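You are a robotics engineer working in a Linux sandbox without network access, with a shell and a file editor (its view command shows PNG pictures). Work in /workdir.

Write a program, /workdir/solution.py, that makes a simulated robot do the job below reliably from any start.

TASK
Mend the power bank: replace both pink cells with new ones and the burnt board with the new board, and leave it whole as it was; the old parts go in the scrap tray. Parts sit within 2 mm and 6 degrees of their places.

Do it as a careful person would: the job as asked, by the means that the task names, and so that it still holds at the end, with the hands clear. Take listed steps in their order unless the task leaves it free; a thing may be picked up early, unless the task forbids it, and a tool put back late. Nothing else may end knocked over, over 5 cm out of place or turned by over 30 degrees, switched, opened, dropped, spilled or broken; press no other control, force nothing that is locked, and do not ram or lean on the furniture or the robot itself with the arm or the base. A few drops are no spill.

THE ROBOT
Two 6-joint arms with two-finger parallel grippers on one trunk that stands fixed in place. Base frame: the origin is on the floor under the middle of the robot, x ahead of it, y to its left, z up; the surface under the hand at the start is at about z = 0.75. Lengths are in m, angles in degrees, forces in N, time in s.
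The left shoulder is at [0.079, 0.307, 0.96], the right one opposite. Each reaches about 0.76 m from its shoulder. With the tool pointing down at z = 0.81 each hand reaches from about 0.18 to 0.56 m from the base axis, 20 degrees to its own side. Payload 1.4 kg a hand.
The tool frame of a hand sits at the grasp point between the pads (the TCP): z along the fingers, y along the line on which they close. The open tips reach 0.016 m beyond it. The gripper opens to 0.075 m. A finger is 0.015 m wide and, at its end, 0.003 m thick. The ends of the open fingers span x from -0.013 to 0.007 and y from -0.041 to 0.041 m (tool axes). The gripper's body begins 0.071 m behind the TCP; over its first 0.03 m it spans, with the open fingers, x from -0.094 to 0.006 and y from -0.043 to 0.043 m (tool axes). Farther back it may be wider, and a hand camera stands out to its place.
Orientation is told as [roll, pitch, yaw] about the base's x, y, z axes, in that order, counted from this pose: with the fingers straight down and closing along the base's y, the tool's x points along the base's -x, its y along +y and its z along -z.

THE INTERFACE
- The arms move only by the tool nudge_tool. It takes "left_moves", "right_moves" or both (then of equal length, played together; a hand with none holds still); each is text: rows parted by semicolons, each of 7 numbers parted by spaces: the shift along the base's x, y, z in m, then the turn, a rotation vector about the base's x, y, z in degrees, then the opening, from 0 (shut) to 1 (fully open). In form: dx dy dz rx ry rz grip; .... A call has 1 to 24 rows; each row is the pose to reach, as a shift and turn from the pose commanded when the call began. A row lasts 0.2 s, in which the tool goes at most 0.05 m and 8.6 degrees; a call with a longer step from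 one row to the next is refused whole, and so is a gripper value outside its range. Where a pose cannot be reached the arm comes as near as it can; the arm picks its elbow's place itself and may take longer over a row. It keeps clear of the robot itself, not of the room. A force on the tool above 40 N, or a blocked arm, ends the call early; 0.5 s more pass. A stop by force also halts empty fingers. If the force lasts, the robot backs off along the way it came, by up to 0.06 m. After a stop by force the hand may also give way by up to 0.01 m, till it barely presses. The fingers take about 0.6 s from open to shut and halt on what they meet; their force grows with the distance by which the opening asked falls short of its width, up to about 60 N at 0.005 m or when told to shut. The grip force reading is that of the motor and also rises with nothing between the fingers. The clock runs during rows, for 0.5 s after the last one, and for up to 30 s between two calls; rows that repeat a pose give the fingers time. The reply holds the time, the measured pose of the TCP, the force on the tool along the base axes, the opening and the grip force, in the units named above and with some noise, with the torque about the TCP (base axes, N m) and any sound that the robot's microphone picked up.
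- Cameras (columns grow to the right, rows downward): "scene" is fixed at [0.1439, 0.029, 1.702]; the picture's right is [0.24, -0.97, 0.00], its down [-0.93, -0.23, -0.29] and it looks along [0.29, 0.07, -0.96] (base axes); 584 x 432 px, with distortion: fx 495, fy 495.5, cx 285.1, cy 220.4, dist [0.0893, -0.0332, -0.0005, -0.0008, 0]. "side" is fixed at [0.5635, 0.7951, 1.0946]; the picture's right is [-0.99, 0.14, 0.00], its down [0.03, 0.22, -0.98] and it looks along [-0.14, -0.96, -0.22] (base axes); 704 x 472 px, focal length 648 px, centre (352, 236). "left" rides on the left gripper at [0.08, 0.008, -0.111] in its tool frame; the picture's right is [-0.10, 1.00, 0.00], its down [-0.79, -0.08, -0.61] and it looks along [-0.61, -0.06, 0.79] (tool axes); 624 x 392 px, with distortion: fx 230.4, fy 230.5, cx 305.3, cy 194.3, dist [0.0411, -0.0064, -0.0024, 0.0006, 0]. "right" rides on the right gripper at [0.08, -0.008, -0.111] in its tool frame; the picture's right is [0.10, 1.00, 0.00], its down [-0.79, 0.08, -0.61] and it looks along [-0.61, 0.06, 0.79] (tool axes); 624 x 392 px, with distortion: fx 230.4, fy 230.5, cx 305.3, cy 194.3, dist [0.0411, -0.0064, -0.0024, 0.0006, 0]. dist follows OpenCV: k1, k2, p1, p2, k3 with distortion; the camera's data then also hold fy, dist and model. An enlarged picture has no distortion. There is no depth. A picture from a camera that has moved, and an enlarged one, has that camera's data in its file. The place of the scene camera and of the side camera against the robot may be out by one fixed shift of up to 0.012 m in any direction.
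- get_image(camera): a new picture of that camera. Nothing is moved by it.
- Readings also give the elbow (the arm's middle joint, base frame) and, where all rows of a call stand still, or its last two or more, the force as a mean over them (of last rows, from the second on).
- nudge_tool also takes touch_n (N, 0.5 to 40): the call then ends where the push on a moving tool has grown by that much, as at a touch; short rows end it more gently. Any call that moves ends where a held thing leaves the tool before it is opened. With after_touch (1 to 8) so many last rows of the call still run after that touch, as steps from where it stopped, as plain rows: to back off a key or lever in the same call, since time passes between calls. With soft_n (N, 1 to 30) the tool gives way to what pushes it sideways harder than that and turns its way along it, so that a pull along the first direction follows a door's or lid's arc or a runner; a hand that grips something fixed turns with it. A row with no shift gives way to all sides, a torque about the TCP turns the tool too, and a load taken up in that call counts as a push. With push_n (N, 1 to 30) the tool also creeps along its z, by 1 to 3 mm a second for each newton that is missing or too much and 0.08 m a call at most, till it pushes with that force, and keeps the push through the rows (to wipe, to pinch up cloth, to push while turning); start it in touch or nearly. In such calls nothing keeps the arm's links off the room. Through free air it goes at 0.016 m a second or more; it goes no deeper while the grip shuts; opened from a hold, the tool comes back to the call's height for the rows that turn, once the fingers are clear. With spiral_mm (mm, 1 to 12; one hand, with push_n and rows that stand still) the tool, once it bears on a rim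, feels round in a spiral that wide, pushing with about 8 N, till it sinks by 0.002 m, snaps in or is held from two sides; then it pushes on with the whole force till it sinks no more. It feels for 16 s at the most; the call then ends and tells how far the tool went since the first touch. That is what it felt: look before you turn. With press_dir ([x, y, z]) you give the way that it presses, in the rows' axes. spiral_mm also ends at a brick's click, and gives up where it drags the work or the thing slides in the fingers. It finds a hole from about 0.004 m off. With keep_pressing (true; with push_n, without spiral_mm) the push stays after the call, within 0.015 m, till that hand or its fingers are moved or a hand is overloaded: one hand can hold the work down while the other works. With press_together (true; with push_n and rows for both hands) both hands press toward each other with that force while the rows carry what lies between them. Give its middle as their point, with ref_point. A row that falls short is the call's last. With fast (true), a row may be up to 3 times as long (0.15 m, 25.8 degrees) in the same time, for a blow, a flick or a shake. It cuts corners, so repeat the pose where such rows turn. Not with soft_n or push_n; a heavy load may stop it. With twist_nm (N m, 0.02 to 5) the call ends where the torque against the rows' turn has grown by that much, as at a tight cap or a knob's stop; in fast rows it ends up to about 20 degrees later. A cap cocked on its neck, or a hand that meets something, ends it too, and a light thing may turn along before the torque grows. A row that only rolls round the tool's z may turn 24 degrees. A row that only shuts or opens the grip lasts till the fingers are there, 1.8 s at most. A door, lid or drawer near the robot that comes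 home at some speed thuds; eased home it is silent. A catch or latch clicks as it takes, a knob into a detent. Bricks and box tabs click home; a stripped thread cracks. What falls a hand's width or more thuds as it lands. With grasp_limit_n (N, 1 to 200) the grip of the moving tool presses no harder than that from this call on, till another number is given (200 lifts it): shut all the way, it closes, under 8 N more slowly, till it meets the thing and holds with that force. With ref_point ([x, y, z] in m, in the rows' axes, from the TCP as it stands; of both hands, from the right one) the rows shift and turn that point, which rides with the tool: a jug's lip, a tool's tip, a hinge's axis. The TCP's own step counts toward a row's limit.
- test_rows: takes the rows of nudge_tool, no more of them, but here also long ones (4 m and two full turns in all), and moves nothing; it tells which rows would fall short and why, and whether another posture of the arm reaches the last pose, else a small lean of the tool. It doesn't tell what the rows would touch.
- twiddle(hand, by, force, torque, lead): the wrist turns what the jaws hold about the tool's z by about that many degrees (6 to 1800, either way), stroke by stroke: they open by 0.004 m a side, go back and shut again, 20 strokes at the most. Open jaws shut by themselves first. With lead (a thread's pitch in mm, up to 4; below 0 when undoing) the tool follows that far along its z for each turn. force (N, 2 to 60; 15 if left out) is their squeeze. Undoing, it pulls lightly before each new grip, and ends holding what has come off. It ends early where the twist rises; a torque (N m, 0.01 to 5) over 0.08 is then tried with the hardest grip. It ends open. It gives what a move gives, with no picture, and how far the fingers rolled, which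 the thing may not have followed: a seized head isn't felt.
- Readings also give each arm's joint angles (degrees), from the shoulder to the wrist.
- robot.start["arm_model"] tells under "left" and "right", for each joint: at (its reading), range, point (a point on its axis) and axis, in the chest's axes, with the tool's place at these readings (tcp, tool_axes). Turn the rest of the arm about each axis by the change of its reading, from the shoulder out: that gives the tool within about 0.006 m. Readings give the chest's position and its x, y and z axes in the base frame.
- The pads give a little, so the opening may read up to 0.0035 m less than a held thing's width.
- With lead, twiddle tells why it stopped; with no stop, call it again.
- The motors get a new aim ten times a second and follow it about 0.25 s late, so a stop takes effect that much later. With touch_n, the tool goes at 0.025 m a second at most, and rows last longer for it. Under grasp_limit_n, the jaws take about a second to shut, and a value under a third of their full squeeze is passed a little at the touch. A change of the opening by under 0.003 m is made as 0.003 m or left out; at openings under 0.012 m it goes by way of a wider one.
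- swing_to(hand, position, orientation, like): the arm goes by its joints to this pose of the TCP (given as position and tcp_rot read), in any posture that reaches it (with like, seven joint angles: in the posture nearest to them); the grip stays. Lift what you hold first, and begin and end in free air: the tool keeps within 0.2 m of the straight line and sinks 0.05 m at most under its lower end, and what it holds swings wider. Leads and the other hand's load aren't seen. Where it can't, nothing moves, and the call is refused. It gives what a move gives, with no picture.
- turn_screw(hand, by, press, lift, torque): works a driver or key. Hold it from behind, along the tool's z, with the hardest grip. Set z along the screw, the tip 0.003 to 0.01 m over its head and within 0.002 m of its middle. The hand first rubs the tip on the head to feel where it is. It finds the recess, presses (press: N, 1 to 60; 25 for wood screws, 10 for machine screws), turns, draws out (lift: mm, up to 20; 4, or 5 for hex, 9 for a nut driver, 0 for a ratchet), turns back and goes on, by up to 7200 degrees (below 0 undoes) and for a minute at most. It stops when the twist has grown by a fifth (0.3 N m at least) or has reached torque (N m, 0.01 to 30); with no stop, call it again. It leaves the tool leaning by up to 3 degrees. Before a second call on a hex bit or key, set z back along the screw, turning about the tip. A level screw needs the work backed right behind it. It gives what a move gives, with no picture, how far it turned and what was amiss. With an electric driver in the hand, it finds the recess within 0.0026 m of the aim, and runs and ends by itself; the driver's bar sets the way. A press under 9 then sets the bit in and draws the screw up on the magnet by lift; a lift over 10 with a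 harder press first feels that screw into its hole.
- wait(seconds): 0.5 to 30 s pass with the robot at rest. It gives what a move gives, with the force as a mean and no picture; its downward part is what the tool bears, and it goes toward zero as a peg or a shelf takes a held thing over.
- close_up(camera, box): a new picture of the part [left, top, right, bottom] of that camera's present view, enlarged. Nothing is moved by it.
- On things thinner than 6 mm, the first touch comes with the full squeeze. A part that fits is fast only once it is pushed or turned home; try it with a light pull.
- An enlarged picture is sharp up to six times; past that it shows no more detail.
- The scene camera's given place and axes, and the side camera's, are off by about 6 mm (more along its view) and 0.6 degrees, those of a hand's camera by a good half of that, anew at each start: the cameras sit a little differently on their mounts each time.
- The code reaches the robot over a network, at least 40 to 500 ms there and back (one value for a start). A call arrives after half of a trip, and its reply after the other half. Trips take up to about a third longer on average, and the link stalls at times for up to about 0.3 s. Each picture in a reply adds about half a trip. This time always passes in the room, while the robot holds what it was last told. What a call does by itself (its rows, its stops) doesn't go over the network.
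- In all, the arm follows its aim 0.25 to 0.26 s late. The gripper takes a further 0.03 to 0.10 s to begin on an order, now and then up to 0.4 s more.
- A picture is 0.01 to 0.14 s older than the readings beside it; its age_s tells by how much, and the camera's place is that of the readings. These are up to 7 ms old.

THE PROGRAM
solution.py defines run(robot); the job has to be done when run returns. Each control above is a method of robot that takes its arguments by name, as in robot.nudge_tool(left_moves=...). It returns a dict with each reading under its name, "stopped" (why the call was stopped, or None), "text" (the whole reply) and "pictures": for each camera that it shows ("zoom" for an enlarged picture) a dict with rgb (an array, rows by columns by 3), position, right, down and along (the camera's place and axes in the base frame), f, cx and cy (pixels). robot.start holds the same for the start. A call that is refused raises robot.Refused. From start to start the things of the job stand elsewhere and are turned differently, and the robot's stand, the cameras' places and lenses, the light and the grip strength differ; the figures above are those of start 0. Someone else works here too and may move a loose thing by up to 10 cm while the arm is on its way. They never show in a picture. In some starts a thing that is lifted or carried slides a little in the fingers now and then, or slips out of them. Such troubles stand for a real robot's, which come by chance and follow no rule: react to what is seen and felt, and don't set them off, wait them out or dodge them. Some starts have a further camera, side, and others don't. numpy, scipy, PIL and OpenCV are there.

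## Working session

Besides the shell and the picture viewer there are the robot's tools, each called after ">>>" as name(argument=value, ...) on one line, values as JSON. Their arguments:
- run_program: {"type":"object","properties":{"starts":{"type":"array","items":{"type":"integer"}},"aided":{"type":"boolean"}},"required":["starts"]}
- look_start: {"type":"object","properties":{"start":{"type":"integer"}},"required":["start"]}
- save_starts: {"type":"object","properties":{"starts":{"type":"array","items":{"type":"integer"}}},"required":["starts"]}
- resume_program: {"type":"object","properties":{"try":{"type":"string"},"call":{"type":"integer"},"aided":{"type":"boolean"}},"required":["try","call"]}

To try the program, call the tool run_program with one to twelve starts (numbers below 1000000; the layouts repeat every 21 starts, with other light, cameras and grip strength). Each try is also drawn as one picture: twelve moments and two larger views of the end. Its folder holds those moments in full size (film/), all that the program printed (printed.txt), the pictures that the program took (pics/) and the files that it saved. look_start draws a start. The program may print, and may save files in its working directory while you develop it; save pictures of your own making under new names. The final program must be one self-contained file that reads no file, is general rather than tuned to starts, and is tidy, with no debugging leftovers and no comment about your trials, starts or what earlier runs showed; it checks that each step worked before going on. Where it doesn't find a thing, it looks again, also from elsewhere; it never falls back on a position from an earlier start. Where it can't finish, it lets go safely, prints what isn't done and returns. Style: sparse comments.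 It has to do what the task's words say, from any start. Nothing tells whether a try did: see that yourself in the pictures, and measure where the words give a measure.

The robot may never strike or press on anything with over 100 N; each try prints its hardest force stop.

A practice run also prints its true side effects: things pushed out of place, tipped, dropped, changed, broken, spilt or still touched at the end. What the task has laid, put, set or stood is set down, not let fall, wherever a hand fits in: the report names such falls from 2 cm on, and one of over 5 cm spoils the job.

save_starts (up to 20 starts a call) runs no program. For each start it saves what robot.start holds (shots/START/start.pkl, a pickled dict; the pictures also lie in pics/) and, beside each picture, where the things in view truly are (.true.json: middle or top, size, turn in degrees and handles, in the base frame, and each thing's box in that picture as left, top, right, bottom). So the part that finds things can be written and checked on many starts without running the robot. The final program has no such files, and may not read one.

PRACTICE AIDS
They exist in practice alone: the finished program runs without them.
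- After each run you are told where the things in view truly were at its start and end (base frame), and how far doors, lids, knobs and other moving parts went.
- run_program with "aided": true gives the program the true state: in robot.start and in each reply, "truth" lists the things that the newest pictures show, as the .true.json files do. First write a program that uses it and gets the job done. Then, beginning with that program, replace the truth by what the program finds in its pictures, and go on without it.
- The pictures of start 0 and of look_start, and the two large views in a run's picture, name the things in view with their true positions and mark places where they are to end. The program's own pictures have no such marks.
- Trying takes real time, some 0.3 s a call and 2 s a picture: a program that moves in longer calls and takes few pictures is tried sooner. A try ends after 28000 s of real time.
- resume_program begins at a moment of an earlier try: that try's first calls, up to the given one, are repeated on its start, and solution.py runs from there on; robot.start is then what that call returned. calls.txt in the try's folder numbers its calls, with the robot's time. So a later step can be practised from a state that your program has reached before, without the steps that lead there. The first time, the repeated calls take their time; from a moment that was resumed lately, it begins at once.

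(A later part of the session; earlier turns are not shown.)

View /workdir/v/a.png

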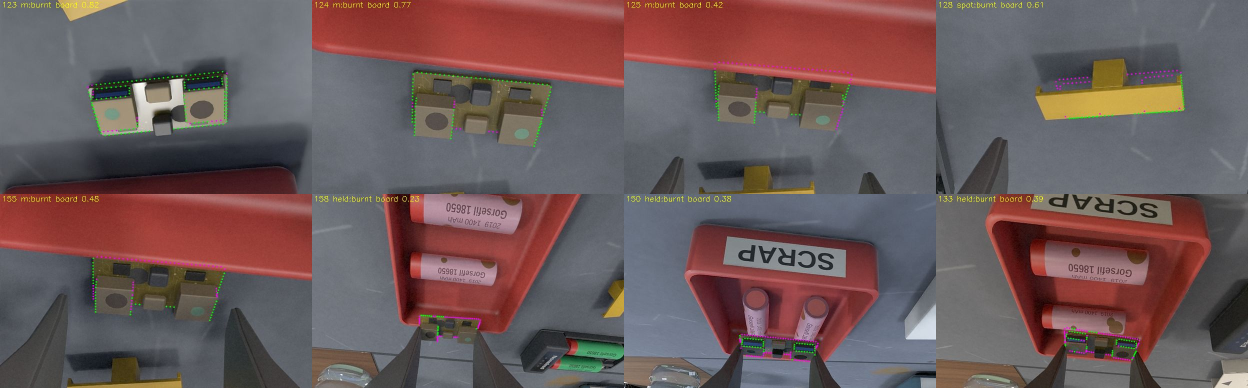

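```bash
cd /workdir; df -h . | tail -1; wc -l src/*; cat src/i_job.py
```

```text
/dev/vda        252G   28G   54G  34% /
   152 src/a_geom.py
   292 src/b_arm.py
   316 src/c_vision.py
    94 src/d_shapes.py
   102 src/e_colour.py
   274 src/f_sight.py
   251 src/g_room.py
   261 src/h_plan.py
   483 src/i_job.py
  2225 total


# ---------------------------------------------------------------- the job

WHOLE = (0.17, 0.76), (-0.38, 0.45)
LOOKOUTS = np.array([(5, -20, 88, 84, 90, 100), (30, -15, 88, 84, 90, 0), (35, -15, 88, 84, 90, 100)], float)


def around(T, reach):
    return [(v - reach, v + reach) for v in T[:2, 3]]


class Job:
    def __init__(self, robot):
        self.sight = Sight(robot)
        self.room = Room(self.sight)
        self.planner = Planner(self.sight, self.room)
        self.case, self.link, self.arms = self.sight.case, self.sight.link, self.planner.arms
        self.tray = Thing("scrap tray", "tray", TRAY)
        self.lid, self.clip = Thing("lid", "lid", LID), Thing("cell clip", "clip", CLIP)
        self.old = {"left cell": Thing("pink cell", "cell", OLD_CELL), "right cell": Thing("pink cell", "cell", OLD_CELL),
                    "board": Thing("burnt board", "board", OLD_BOARD)}
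        self.new = {"left cell": Thing("new cell", "cell", NEW_CELL), "right cell": Thing("new cell", "cell", NEW_CELL),
                    "board": Thing("new board", "board", NEW_BOARD)}
        for seat, part in {"lid": self.lid, "clip": self.clip, **self.old}.items():
            part.rides(self.case, SEATS[seat], seat)
            self.sight.things.append(part)
        self.home = self.station = self.holder = self.attempt = None
        self.pushable, self.setbacks = [], 0
        self.finger_views = dict.fromkeys(HANDS, 0)

    # ---- getting about

    def go(self, arm, q):
        arm.glide(list(self.room.way(arm, q) - arm.error))
        if arm.adrift:
            arm.settle()

    def park(self, arm):
        if not arm.load and np.abs(arm.aim - PARK).max() > 3:
            self.go(arm, PARK + arm.error)

    def travel(self, arm, T):
        other = self.planner.other(arm)
        if other is not self.holder:
            self.park(other)
        self.go(arm, ik(arm.hand, T))

    def study_fingers(self, arm):
        if not arm.load and self.finger_views[arm.hand] < 3:
            self.finger_views[arm.hand] += self.sight.see_fingers(arm)

    # ---- finding things

    def survey(self):
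        for arm in self.arms:
            arm.settle()
            self.study_fingers(arm)
            arm.glide([np.r_[arm.joints[0], PARK[1:5], arm.joints[5]]])
        for arm in self.arms:
            arm.opening = 25
            arm.glide([PARK])
            self.study_fingers(arm)
        self.spot_things(self.room.chart("scene"))
        for arm in self.arms:
            self.room.chart(arm.hand)
            arm.glide([LOOKOUTS[0]])
            for thing in (self.case, self.tray):
                if not thing.lost and self.sight.lens(arm.hand).shows(self.sight.where(thing)[:3, 3], 20):
                    self.sight.look(arm.hand, thing)
            self.spot_things(self.room.chart(arm.hand))
            arm.glide([PARK])
        self.room.discount_things()
        self.room.refresh()
        self.known(self.case, self.tray)

    def spot_things(self, view):
        for thing in (self.case, self.tray, *self.new.values()):
            if thing.lost:
                self.sight.spot(view, thing, WHOLE)

    def viewpoints(self):
        """Cameras to look with, one after another: as they stand, with the arms out of the way, then from elsewhere."""
        yield from (arm.hand for arm in self.arms if arm.T[2, 3] < 1.0)
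        for arm in self.arms:
            self.park(arm)
        yield "scene"
        for q, arm in itertools.product(LOOKOUTS, self.arms):
            if not arm.load:
                arm.glide([q])
                yield arm.hand
                arm.glide([PARK])

    def find(self, thing):
        windows = [WHOLE]
        if thing in self.sight.things:
            windows.insert(0, around(self.sight.where(thing), 0.16))
        for window in windows:
            for camera in self.viewpoints():
                if self.sight.spot(self.sight.overview(camera), thing, window):
                    return
        raise Trouble("the %s cannot be found" % thing.name)

    def check(self, arm, thing, stray=0.2):
        if not self.sight.look(arm.hand, thing, stray):
            raise Missing(thing)

    # ---- single steps

    def approach(self, arm, goal, watch):
        """Come to 30 mm over goal(), which follows what the hand's camera learns of the thing watched."""
        self.attempt = arm, goal()
        if arm.load:
            heights = [44, 30] if watch else [30]
        else:
            heights = [110, 60, 30] if self.sight.doubt(arm.hand, watch) > 7 * MM else [60, 30]
        self.travel(arm, arm.above(goal(), heights[0]))
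        self.study_fingers(arm)
        for height in heights:
            if height != heights[0]:
                arm.move(arm.above(goal(), height))
            if watch:
                self.check(arm, watch, 3 if height == heights[0] else 0.3)
        if norm(gap(goal(), self.attempt[1])[:3]) > 0.03:
            raise Trouble("the %s has been moved" % watch.name)

    def descend(self, arm, goal, watch, stops, looks=()):
        """Creep down until the hand bears on something; returns how many mm it is then over goal()."""
        for height in stops:
            arm.creep(arm.above(goal(), height))
            if arm.force[2] < -5.5:
                break
            if height in looks:
                self.sight.look(arm.hand, watch)
        return gap(arm.T, goal())[2] / MM

    def rise(self, arm, height):
        arm.move(arm.above(arm.T, height))

    def close_on(self, arm, thing, leg):
        """Grip a thing; returns its pose in the tool's frame."""
        watch = thing.base if thing.seat else thing

        def goal():
            return self.sight.where(thing) @ leg.roll @ leg.grasp

        opening, width = gape(thing, yaw_of(leg.roll)), GRIPS[thing.kind][4]
        arm.opening = opening
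        self.approach(arm, goal, watch)
        self.descend(arm, goal, watch, (23, 17, 11, 7, 4, 2, 0), (17, 7))
        for slack in (1.0, 1.0, 1.2, 1.5, 1.8):
            miss = gap(goal(), arm.T) / MM
            if (norm(miss[:2]) > 1.5 * slack or abs(miss[2]) > 1.2 * slack) and arm.force[2] > -5.5:
                arm.creep(goal())
        if gap(arm.T, goal())[2] > 3 * MM:
            raise Trouble("the fingers do not get down beside the %s" % thing.name)
        in_hand = inv(arm.T) @ self.sight.where(thing) @ leg.roll
        arm.grip(0)
        if not -3 < arm.width - width < 4:
            arm.grip(opening)
            raise Trouble("the fingers missed the %s" % thing.name)
        return nudged(inv(leg.grasp), gap(in_hand, inv(leg.grasp)) * (1, 0, 1, 0, 1, 0))

    def check_load(self, arm):
        thing = arm.load
        return self.sight.measure_held(self.sight.snap(arm.hand, apply(self.sight.where(thing), thing.shape.corners), 0.008), thing)

    def pick_up(self, thing, leg):
        in_hand = self.close_on(leg.arm, thing, leg)
        if thing is self.case:
            self.note_home()
        thing.taken(leg.arm, in_hand)
        self.rise(leg.arm, 30)
        self.check_load(leg.arm)

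    def lean_on(self, arm, spot):
        """Rest the shut fingertips on a spot of the case."""
        def goal():
            return self.sight.where(self.case) @ spot

        arm.opening = 0
        self.approach(arm, goal, self.case)
        if self.descend(arm, goal, self.case, (18, 9, 3, -2, -5)) > 8:
            raise Trouble("something is in the way of the fingertips")

    def hold_case(self, arm, hold, newtons):
        self.lean_on(arm, hold)
        self.holder = arm
        arm.press(newtons)
        if abs(gap(arm.T, self.sight.where(self.case) @ hold)[2]) > 0.015:
            raise Trouble("the hand missed the end of the case")

    def let_case_go(self):
        arm, self.holder = self.holder, None
        if arm:
            arm.relax()
            self.rise(arm, 18)
            self.park(arm)

    def empty_seats(self):
        return len(SEATS) - sum(part.seat is not None for part in self.sight.things)

    def pull_out(self, part, leg):
        arm, holder = leg.arm, self.planner.other(leg.arm)
        self.hold_case(holder, leg.hold, min(HOLD_N[part.kind] + 4 * part.stuck, 26))
        in_hand = self.close_on(arm, part, leg)
        start, aim = arm.T, fk(arm.hand, arm.aim)
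        unsnapped = min(self.link.unsnapped, self.empty_seats())
        for lift in range(8, 81, 8):
            arm.glide([ik(arm.hand, arm.above(aim, lift))])
            moved, popped = gap(arm.T, start), self.link.unsnapped > unsnapped
            if moved[2] > 0.009 or not popped and norm(moved[:2]) > 0.012:
                break
        if not popped or moved[2] < 0.009 or arm.width < GRIPS[part.kind][4] - 5:
            part.stuck += 1
            self.note_home()
            arm.glide([ik(arm.hand, aim)], 0.012)
            self.release(arm, gape(part))
            raise Trouble("the %s did not come loose" % part.name)
        part.taken(arm, in_hand)
        part.stuck = 0
        self.link.unsnapped = max(self.link.unsnapped, self.empty_seats())
        arm.move(arm.above(start, 36))
        self.let_case_go()
        self.check_load(arm)

    def release(self, arm, opening=None):
        """Open a little with no force on the thing held."""
        arm.relax()
        arm.grip(opening or arm.width + 10)

    def set_down(self, thing, target, base=None):
        arm = thing.arm
        offset = inv(self.sight.where(base)) @ target if base else target

        def goal():
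            return (self.sight.where(base) @ offset if base else target) @ inv(thing.in_hand)

        self.approach(arm, goal, base)
        if self.descend(arm, goal, base, (20, 12, 6, 2, -2, -4)) > (21 if thing.balked else 7):
            thing.balked += 1
            raise Trouble("something is in the way of the %s" % thing.name)
        for _ in range(3):
            height = arm.T[2, 3]
            arm.press(4)
            if arm.T[2, 3] > height - 1.5 * MM:
                break
        else:
            raise Trouble("nothing bears the %s there" % thing.name)
        T = self.sight.where(thing)
        self.release(arm)
        if base:
            thing.rides(base, inv(self.sight.where(base)) @ T)
        else:
            self.sight.note(thing, flat(*T[:2, 3], target[2, 3], yaw_of(T)), sigmas(2, 0.5, 0.3, 2))
        self.rise(arm, 50)
        if not base:
            self.check(arm, thing)

    def push_home(self, arm, unsnapped):
        """Press harder and harder until fewer catches than so many are open."""
        for newtons in (6, 12, 18, 25):
            if self.link.unsnapped < unsnapped:
                break
            arm.press(newtons)
        return self.link.unsnapped < unsnapped

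    def put_in(self, part, seat):
        arm = part.arm
        for attempt, shift in enumerate((0, 0, -0.8, 0.8)):
            def goal():
                return self.sight.where(self.case) @ shifted(SEATS[seat], (shift * MM, 0, 0)) @ inv(part.in_hand)

            if attempt == 0:
                self.approach(arm, goal, self.case)
            else:
                arm.move(arm.above(goal(), 28))
                self.check(arm, self.case, 1)
            unsnapped = self.link.unsnapped
            height = self.descend(arm, goal, self.case, (24, 19, 14, 10, 7, 4, 1, -2), (19, 10))
            # A cell sticks between its contacts and would lift the case: if it is not home, it is left to a fingertip.
            if height < 8 and (self.push_home(arm, unsnapped) or part.kind == "cell"):
                break
            arm.relax()
        else:
            raise Trouble("the %s does not snap in" % part.name)
        grasp = inv(part.in_hand)
        self.release(arm)
        part.rides(self.case, SEATS[seat], seat)
        self.pushable += [part, part]
        self.sight.look(arm.hand, self.case, 1)
        for height in (6, 45):
            arm.move(arm.above(self.sight.where(part) @ grasp, height))
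        self.check(arm, self.case, 1)

    def push_again(self, part):
        arm, spot = self.planner.push(part)
        unsnapped = self.link.unsnapped
        self.lean_on(arm, spot)
        self.push_home(arm, unsnapped)
        arm.relax()
        self.rise(arm, 50)
        self.pushable.remove(part)

    # ---- what to do next

    def carry(self, thing, poses, costs=np.zeros(1), seat=None, base=None, aside=False):
        """Do the next part of bringing a thing to one of the poses; True once it is there."""
        leg = self.planner.leg(thing, poses, costs, seat is not None, aside)
        if thing.seat:
            self.pull_out(thing, leg)
        elif not thing.arm:
            self.pick_up(thing, leg)
        elif leg.last and seat:
            self.put_in(thing, seat)
            return True
        else:
            self.set_down(thing, leg.target, base if leg.last else None)
            return leg.last
        return False

    def to_seat(self, part, seat, aside=False):
        return self.carry(part, (self.sight.where(self.case) @ SEATS[seat])[None], seat=seat, aside=aside)

    def lay_aside(self, thing):
        here = self.sight.where(thing)
        poses, costs = self.planner.spots(thing, 1500, lambda poses: 20 * apart(poses, here), 0.01)
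        self.carry(thing, poses, costs + 20 * apart(poses, here))

    def known(self, *things):
        for thing in things:
            if thing.lost:
                self.find(thing)
                if thing in self.old.values():
                    self.book_scrap(thing)

    def book_scrap(self, part):
        """An old part that lies within the tray's walls is where it belongs."""
        tray, T = self.sight.where(self.tray), self.sight.where(part)
        if outline_gap(T[:3, 3], tray, TRAY.low, TRAY.high) < -5 * MM:
            part.rides(self.tray, inv(tray) @ T)

    def inspect_tray(self):
        """See where the old parts have come to rest; cells roll."""
        for arm in self.arms:
            self.park(arm)
        view = self.sight.overview("scene")
        for part in self.old.values():
            if part.base is self.tray and self.sight.spot(view, part, around(self.sight.where(part), 0.05)):
                self.book_scrap(part)

    def step(self):
        """Take the next step; False when none is left."""
        load = next((arm.load for arm in self.arms if arm.load), None)
        if load and self.setbacks >= 3:
            self.lay_aside(load)
            return True
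        self.known(self.case)
        seats = [seat for seat in self.old if self.old[seat].base is not self.tray or not self.new[seat].seat]
        covers = [part for part in (self.lid, self.clip) if part.seat or part.arm]
        loose = [part for part in self.pushable if self.link.unsnapped > self.empty_seats() and (part is self.lid or not self.lid.seat)]
        if self.station is None and not load and not loose:
            self.choose_station(seats)
        if loose and not load:
            self.push_again(loose[-1])
        elif self.station is not None:
            if self.carry(self.case, self.station[None]):
                self.station = None
        elif seats and covers:
            self.to_seat(covers[0], covers[0].kind, aside=True)
        elif seats and self.old[seats[0]].base is not self.tray:
            parts = [self.old[seat] for seat in seats]
            self.known(self.tray, parts[0])
            if parts[0].base is not self.tray:
                self.carry(parts[0], *self.planner.in_tray(parts, self.tray), base=self.tray)
        elif seats:
            self.known(self.new[seats[0]])
            if self.to_seat(self.new[seats[0]], seats[0]):
                self.inspect_tray()
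        elif not (self.clip.seat and self.lid.seat):
            part = self.lid if self.clip.seat else self.clip
            self.known(part)
            self.to_seat(part, part.kind)
        elif self.case.arm or self.case_astray():
            if self.carry(self.case, self.home[None]):
                self.home = None
        else:
            return False
        return True

    def choose_station(self, seats):
        """Decide whether the case has to be shifted for the work that is left."""
        pulls = {part.seat: part for part in (self.lid, self.clip, *self.old.values()) if part.seat and seats}
        if pulls:
            self.station = self.planner.station(pulls, 13 if self.lid.seat else 25)
        elif self.setbacks and not self.lid.seat:
            self.station = self.planner.station({"lid": self.lid}, 25)

    def note_home(self):
        """Remember where the case lay before the hands first shifted it."""
        if self.home is None:
            self.home = self.sight.where(self.case)

    def case_astray(self):
        if self.home is None:
            return False
        moved = gap(self.sight.where(self.case), self.home)
        return norm(moved[:2]) > 0.02 or abs(moved[5]) > 12 * DEG

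    def recover(self):
        """After a step that failed: take note of what has fallen, and lift the hands off the work."""
        if self.attempt:
            self.room.shunned.append(self.attempt)
        for arm in self.arms:
            thing = arm.load
            if thing and arm.width < thing.width - 5:
                T = self.sight.where(thing)
                self.sight.note(thing, flat(*T[:2, 3], thing.rest, yaw_of(T)), sigmas(40, 3, 3, 30))
                thing.lost = True
        for arm in self.arms:
            if arm is not self.holder and arm.T[2, 3] < TABLE + 0.07:
                with contextlib.suppress(Trouble):
                    if arm.force[2] < -4:
                        arm.relax()
                    self.rise(arm, 40)
        with contextlib.suppress(Trouble):
            self.let_case_go()

    def work(self):
        failures = 0
        for _ in range(120):
            self.attempt = None
            try:
                if not self.step():
                    return
                self.setbacks = 0
            except Trouble as trouble:
                print("Setback:", trouble)
                failures += 1
                self.setbacks += 1
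                self.recover()
                if failures == 20 or self.setbacks == 7:
                    raise
        raise Trouble("the work does not come to an end")

    def let_go(self, arm):
        """Lay down what a hand still holds: on free mat if that can be done, else right below."""
        for _ in range(3):
            try:
                if arm.load:
                    self.lay_aside(arm.load)
            except Trouble:
                self.recover()
        if arm.load:
            start = arm.T
            floor = shifted(start, UP * (TABLE - start[2, 3]))
            self.descend(arm, lambda: floor, None, np.arange((start[2, 3] - TABLE) / MM, 0, -6))
            self.release(arm)
            arm.load.freed()
            self.rise(arm, 50)

    def undone(self):
        wants = [(part.base is self.tray, "the %s is not in the scrap tray" % part.name) for part in self.old.values()]
        wants += [(part.seat, "the %s is not in its place" % part.name) for part in (*self.new.values(), self.clip, self.lid)]
        wants += [(self.link.unsnapped <= self.empty_seats(), "a part was not heard to snap home"),
                  (not self.case_astray(), "the power bank is not back where it lay")]
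        return [words for done, words in wants if not done]

    def mend(self):
        try:
            self.survey()
            self.work()
        except Exception as trouble:
            print("Giving up:", trouble)
        for deed, arm in itertools.product((self.let_go, self.park), self.arms):
            with contextlib.suppress(Trouble):
                deed(arm)
        undone = self.undone()
        print("Not done: %s." % "; ".join(undone) if undone else "The power bank is mended.")


def run(robot):
    Job(robot).mend()
```

```bash
cd /workdir; cat src/h_plan.py
```

```text
# ---------------------------------------------------------------- choosing hands, grips and places

# Per kind, in mm: where the fingertips take it along x, how much that shifts with the hand turned about,
# the height of their lowest corner, the opening to come in with, and the width between the pads.
GRIPS = {"case": (47, -1, 3, 73, 57), "lid": (4, 0, 6, 75, 57), "clip": (0, 0, 7, 64, 50),
         "cell": (0, -5, -3.2, 31, 17), "board": (-0.5, 2.5, 3.3, 56, 43)}
# Where to push a part home with a fingertip: x and z in mm.
PUSHES = {"lid": (0, 17.6), "clip": (0, 13.9), "cell": (-18, 9), "board": (6.5, 6)}
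HOLD_N = {"lid": 18, "clip": 18, "cell": 18, "board": 23}
TILTS = np.array([-45, -40, -35, -30, -25, -18, -10, 0, 10, 20])
ROLLS, SKEWS = np.array([0, -10, 10, -20, 20]), (0, -15, 15, -30, 30, -45, 45)
HOPELESS = 45


def fingertips(x, z, orientation):
    return pose((x * MM, 0, z * MM)) @ orientation @ DOWN @ pose((0, 0, -TIP * MM))


def grasps(thing):
    """Tool poses in a thing's frame with their costs; in the first half the camera is on the side of -x."""
    x, shift, low = GRIPS[thing.kind][:3]
    side, tilt = np.repeat([1, -1], len(TILTS)), np.tile(TILTS, 2)
    x, z = x + side * shift, low + np.maximum(-4 * np.sin(tilt * DEG), 6 * np.sin(tilt * DEG))
    cost = ((tilt + 18) / 14) ** 2
    if thing.kind == "case":
        # Only its dark end is gripped: the fingers' slanting edges keep off the lid.
        x = x + 24 * np.tan(np.maximum(0, np.where(side > 0, -tilt, 42 + tilt)) * DEG)
        cost += ((x - 50) / 7) ** 2 + 2 * HOPELESS * (x > 62)
    elif thing.kind == "lid":
        # Nearer to the hand that holds the case, a harder pull does not tip it.
        x = x + 14 * min(thing.stuck, 2)
    turns = turn(2, 90 - 90 * side) @ turn(1, tilt)
    return np.array([fingertips(*way) for way in zip(x, z, turns)]), cost


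def gape(thing, skew=0.0):
    """The opening to come in with; a cell that lies askew between the fingers needs more."""
    return GRIPS[thing.kind][3] + 0.65 * abs(skew)


def ajar(thing):
    """The opening to let go with."""
    return min(gape(thing), GRIPS[thing.kind][4] + 10)


def holds():
    """Ways to lean the shut fingers on the dark end of the case, with their costs."""
    ways = [(bearing, lean, roll) for bearing in range(-90, 91, 30) for lean in (5, 15, 25, 35, 45, 55)
            for roll in (90, -90, 180, 0) if roll or lean <= 35]
    return (np.array([fingertips(46, 27, turn(2, b) @ turn(1, lean) @ turn(2, roll)) for b, lean, roll in ways]),
            np.array([(b / 70) ** 2 + ((lean - 30) / 22) ** 2 + (abs(roll) != 90) for b, lean, roll in ways]))


def overlap(part, poses, other, T):
    """Cost of laying a part at each of these poses with another at T."""
    gaps = outline_gap(apply(poses, footprint(part.shape, 8 * MM)), T, other.shape.low, other.shape.high)
    return np.minimum(squeeze(gaps, 6 * MM) * 2, HOPELESS)


def apart(poses, T):
    return np.linalg.norm(poses[..., :2, 3] - T[:2, 3], axis=-1)


def reach(poses, options):
    """A quick cost of reaching a thing at each pose, with the best of these arms, their grasps and the grasps' costs."""
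    return np.min([(posture_cost(arm.joints_for(poses[:, None] @ G[best])) + cost[best]).min(1)
                   for arm, G, cost, *_ in options for best in [np.argsort(cost)[:8]]], axis=0)


class Leg:
    """One carry: which arm, its grasp and the roll of a cell under it, where to, and how the other arm holds the case."""

    def __init__(self, cost, arm, grasp, roll, target, last, hold):
        self.cost, self.arm, self.grasp, self.roll = cost, arm, grasp, roll
        self.target, self.last, self.hold = target, last, hold


class Planner:
    def __init__(self, sight, room):
        self.sight, self.room, self.case = sight, room, sight.case
        self.arms = list(sight.arms.values())
        self.holds, self.hold_costs = holds()

    def other(self, arm):
        return self.arms[arm is self.arms[0]]

    def table(self, arm, thing, poses, G, opening=None, skip=()):
        """Cost of each grasp of a thing at each of its poses."""
        return self.room.cost(arm, poses[:, None] @ G, opening or gape(thing), [thing, *skip])

    def picks(self, arm, thing, G):
        """Cost of picking a loose thing up with each grasp, and how the fingers best turn it as they close."""
        T = self.sight.where(thing)
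        rolls, skews = (ROLLS, SKEWS) if thing.kind == "cell" else (ROLLS[:1], SKEWS[:1])
        turns = np.array([turn(2, skew) @ turn(0, rolls) for skew in skews])
        cost = np.vstack([self.table(arm, thing, T @ some, G, gape(thing, skew)) + (skew / 12) ** 2 + (rolls[:, None] / 10) ** 2
                          for skew, some in zip(skews, turns)])
        return cost.min(0), turns.reshape(-1, 4, 4)[cost.argmin(0)]

    def pulls(self, arm, thing, seat, C, G):
        """Cost of pulling a part out of the case at C with each grasp, and the best hold for it."""
        holder, T = self.other(arm), C @ SEATS[seat]
        cost = self.table(arm, thing, T[None], G, skip=[self.case])[0]
        cost[(G[:, 0, 0] > 0) | (G[:, 0, 2] < -0.01)] += 2 * HOPELESS
        choice = np.zeros(len(G), int)
        fair = np.flatnonzero(cost < HOPELESS)
        rising = (T, thing.shape.low, thing.shape.high, TABLE + 0.06)
        holding = self.hold_costs + self.room.leaning(holder, C @ self.holds, HOLD_N[thing.kind], [rising]) if len(fair) else []
        some = np.argsort(holding)[:35]
        for i in fair:
            worker = balls(arm.hand, ik(arm.hand, np.array([shifted(T @ G[i], UP * h) for h in (0, 0.03, 0.06)])), gape(thing))
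            total = holding[some] + clash(worker, balls(holder.hand, ik(holder.hand, C @ self.holds[some]), 0)).max(0)
            cost[i] += total.min()
            choice[i] = some[total.argmin()]
        return cost, self.holds[choice]

    def hindrance(self, thing, poses, spare):
        """Cost of a thing at each of these poses being in the way of the easiest grasp of a spare part."""
        G, liking = grasps(spare)
        costs, rolls = (np.array(v) for v in zip(*(self.picks(arm, spare, G) for arm in self.arms)))
        i, k = np.unravel_index((costs + liking).argmin(), costs.shape)
        hand = self.arms[i].hand
        P, radius, wanted = balls(hand, ik(hand, self.sight.where(spare) @ rolls[i, k] @ G[k]), gape(spare))
        P, low, high = apply(np.linalg.inv(poses), P), thing.shape.low, thing.shape.high
        gaps = column_gap(outline_gap(P, np.eye(4), low, high), P[..., 2] - high[2]) - radius
        return np.minimum(squeeze(gaps, wanted), 8)

    def spots(self, thing, count, rank, wanted=0.03, pitch=0.02, yaws=24):
        """Good poses for a thing on the bare mat, with their costs; rank is a quick further cost to sift them by."""
        P = grid((0.22, 0.64), (-0.26, 0.36), TABLE + (thing.kind == "cell") * 9 * MM, pitch).reshape(-1, 3)
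        P = P[self.room.at(self.room.bare, P) > min(-thing.shape.low[:2])]
        poses = flat(P[:, :1], P[:, 1:2], P[:, 2:], np.arange(0, 360, 360 / yaws)).reshape(-1, 4, 4)
        cost = self.room.berth(thing, poses, wanted)
        poses, cost = poses[cost < HOPELESS / 2], cost[cost < HOPELESS / 2]
        if not len(poses):
            raise Trouble("there is no room for the %s" % thing.name)
        for other, _ in self.room.lying([thing]):
            if other.kind in ("cell", "board") and not other.base:
                cost += self.hindrance(thing, poses, other)
        keep = np.argsort(cost + rank(poses) + np.random.default_rng(0).uniform(0, 4, len(cost)))[:count]
        return poses[keep], cost[keep]

    def push(self, part):
        """The arm, and its pose on the case, for pushing a part home with the fingertips."""
        ways = list(itertools.product(range(0, 360, 30), (0, -15, -30)))
        spots = SEATS[part.seat] @ np.array([fingertips(*PUSHES[part.kind], turn(2, b) @ turn(1, tilt)) for b, tilt in ways])
        costs = np.array([self.room.leaning(arm, self.sight.where(self.case) @ spots, 22) for arm in self.arms])
        costs += [(wrap(b) / 120) ** 2 + ((tilt + 12) / 15) ** 2 for b, tilt in ways]
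        i, k = np.unravel_index(costs.argmin(), costs.shape)
        return self.arms[i], spots[k]

    def tray_poses(self, part, tray):
        """Poses for a part on the floor of the tray, their costs, and the costs of reaching them."""
        T = self.sight.where(tray)
        P = grid((-0.032, 0.033), (-0.044, 0.045), 0.004 + (part.kind == "cell") * 9 * MM, 0.008).reshape(-1, 3)
        poses = T @ flat(P[:, :1], P[:, 1:2], P[:, 2:], np.arange(0, 360, 15)).reshape(-1, 4, 4)
        room = -outline_gap(apply(poses, footprint(part.shape)), T, tray.shape.low, tray.shape.high).max(-1) - 9 * MM
        poses, cost = poses[room > 0], squeeze(room[room > 0, None], 5 * MM)
        for other in self.sight.things:
            if other.base is tray:
                cost += overlap(part, poses, other, self.sight.where(other))
        chance = np.random.default_rng(0).uniform(0, 8, len(cost))
        some = np.argsort(cost + chance)[:600]
        G, liking = (a[::2] for a in grasps(part))
        access = np.min([(self.table(arm, part, poses[some], G, ajar(part)) + liking).min(1) for arm in self.arms], axis=0)
        best = np.argsort((cost + chance)[some] + access)[:180]
        return poses[some[best]], cost[some[best]], access[best]

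    def in_tray(self, parts, tray):
        """Poses in the tray for the first of these parts, with costs that leave room for the rest."""
        options = [self.tray_poses(part, tray) for part in parts]
        total = np.zeros([len(poses) for poses, _, _ in options], np.float32)
        for i, (poses, cost, access) in enumerate(options):
            total += np.expand_dims(cost + access * (i > 0), [k for k in range(len(parts)) if k != i])
            for j in range(i):
                table = np.array([overlap(parts[i], poses, parts[j], T) for T in options[j][0]])
                total += np.expand_dims(table, [k for k in range(len(parts)) if k not in (i, j)])
        cost = total.reshape(len(total), -1).min(1)
        return options[0][0], cost - cost.min()

    def leg(self, thing, poses, costs, seat=False, aside=False):
        """The first carry on the cheapest way to one of the poses, directly or by way of the mat."""
        self.room.refresh()
        G, liking = grasps(thing)
        if thing.kind == "cell" and not seat:
            poses, costs = (poses[:, None] @ turn(0, ROLLS[:3])).reshape(-1, 4, 4), (costs[:, None] + (0, 1, 1)).ravel()

        def finish(arm, G):
            cost = self.table(arm, thing, poses, G, ajar(thing), [self.case] if seat else []) + costs[:, None]
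            return cost + seat * (3 * (G[:, 0, 0] > 0) + 40 * np.maximum(0, -G[:, 0, 2]))

        firsts = []
        if thing.arm:
            firsts.append((thing.arm, inv(thing.in_hand)[None], np.zeros(1), [None], [None]))
        for arm in self.arms if not thing.arm else []:
            if thing.seat:
                cost, hold = self.pulls(arm, thing, thing.seat, self.sight.where(self.case), G)
                firsts.append((arm, G, cost + liking, [np.eye(4)] * len(G), hold))
            else:
                cost, roll = self.picks(arm, thing, G)
                firsts.append((arm, G, cost + liking, roll, [None] * len(G)))

        def cheapest(targets, onward, last):
            legs = []
            for arm, first, cost, roll, hold in firsts:
                fair = np.flatnonzero(cost <= min(cost.min() + 15, 2 * HOPELESS))
                if len(fair) and len(targets):
                    total = onward(arm, first[fair]) + cost[fair]
                    m, k = np.unravel_index(total.argmin(), total.shape)
                    legs.append(Leg(total[m, k], arm, first[fair[k]], roll[fair[k]], targets[m], last, hold[fair[k]]))
            return legs

        legs = [] if aside else cheapest(poses, finish, True)
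        if min([leg.cost for leg in legs], default=math.inf) > 12:
            seconds = [(arm, G, finish(arm, G).min(0) + liking) for arm in self.arms]
            spots, berth = self.spots(thing, 500, lambda P: reach(P, firsts) + reach(P, seconds) + 8 * apart(P, poses[0]))
            berth += 8 * apart(spots, poses[0]) + (0 if aside else 9)
            berth += np.min([(self.table(arm, thing, spots, G) + cost).min(1) for arm, G, cost in seconds], axis=0)
            legs += cheapest(spots, lambda arm, G: self.table(arm, thing, spots, G, ajar(thing)) + berth[:, None], False)
        leg = min(legs, key=lambda leg: leg.cost, default=None)
        if leg is None or leg.cost > 2 * HOPELESS:
            raise Trouble("no hand can take the %s where it has to go" % thing.name)
        return leg

    def station_cost(self, C, parts):
        """Cost of the hardest of these parts, given by seat, with the case at C."""
        return max(min((self.pulls(arm, part, seat, C, G)[0] + liking).min() for arm in self.arms)
                   for seat, part in parts.items() for G, liking in [grasps(part)])

    def station(self, parts, bearable):
        """A better place for the case, if the parts are hard to get at where it lies."""
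        self.room.refresh()
        here = self.sight.where(self.case)
        present = self.station_cost(here, parts) + HOPELESS * (tilt_of(here) > 2.5)
        if present < bearable:
            return None
        G, liking = grasps(self.case)
        carriers = [(arm, G, self.table(arm, self.case, here[None], G)[0] + liking) for arm in self.arms]

        def moving(poses):
            return reach(poses, carriers) / 2 + 10 * apart(poses, here) + 2 * (1 - poses[:, :3, 0] @ here[:3, 0])

        poses, cost = self.spots(self.case, 4000, moving, 0.015, 0.015, 36)
        cost += moving(poses)
        least = cost + np.min([
            np.mean([posture_cost(arm.joints_for(poses @ SEATS[seat] @ grasps(part)[0][5]))
                     for seat, part in parts.items()], axis=0)
            + (posture_cost(self.other(arm).joints_for(poses[:, None] @ self.holds[::5])) + self.hold_costs[::5]).min(1)
            for arm in self.arms], axis=0)
        best, tried = (present - 5, None), []
        for i in np.argsort(least):
            if len(tried) == 25 or least[i] > best[0]:
                break
            if all(norm(gap(poses[i], T) * (1, 1, 0, 0, 0, 0.08)) > 0.025 for T in tried):
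                tried.append(poses[i])
                total = cost[i] + self.station_cost(poses[i], parts)
                if total < best[0]:
                    best = total, poses[i]
        return best[1]
```

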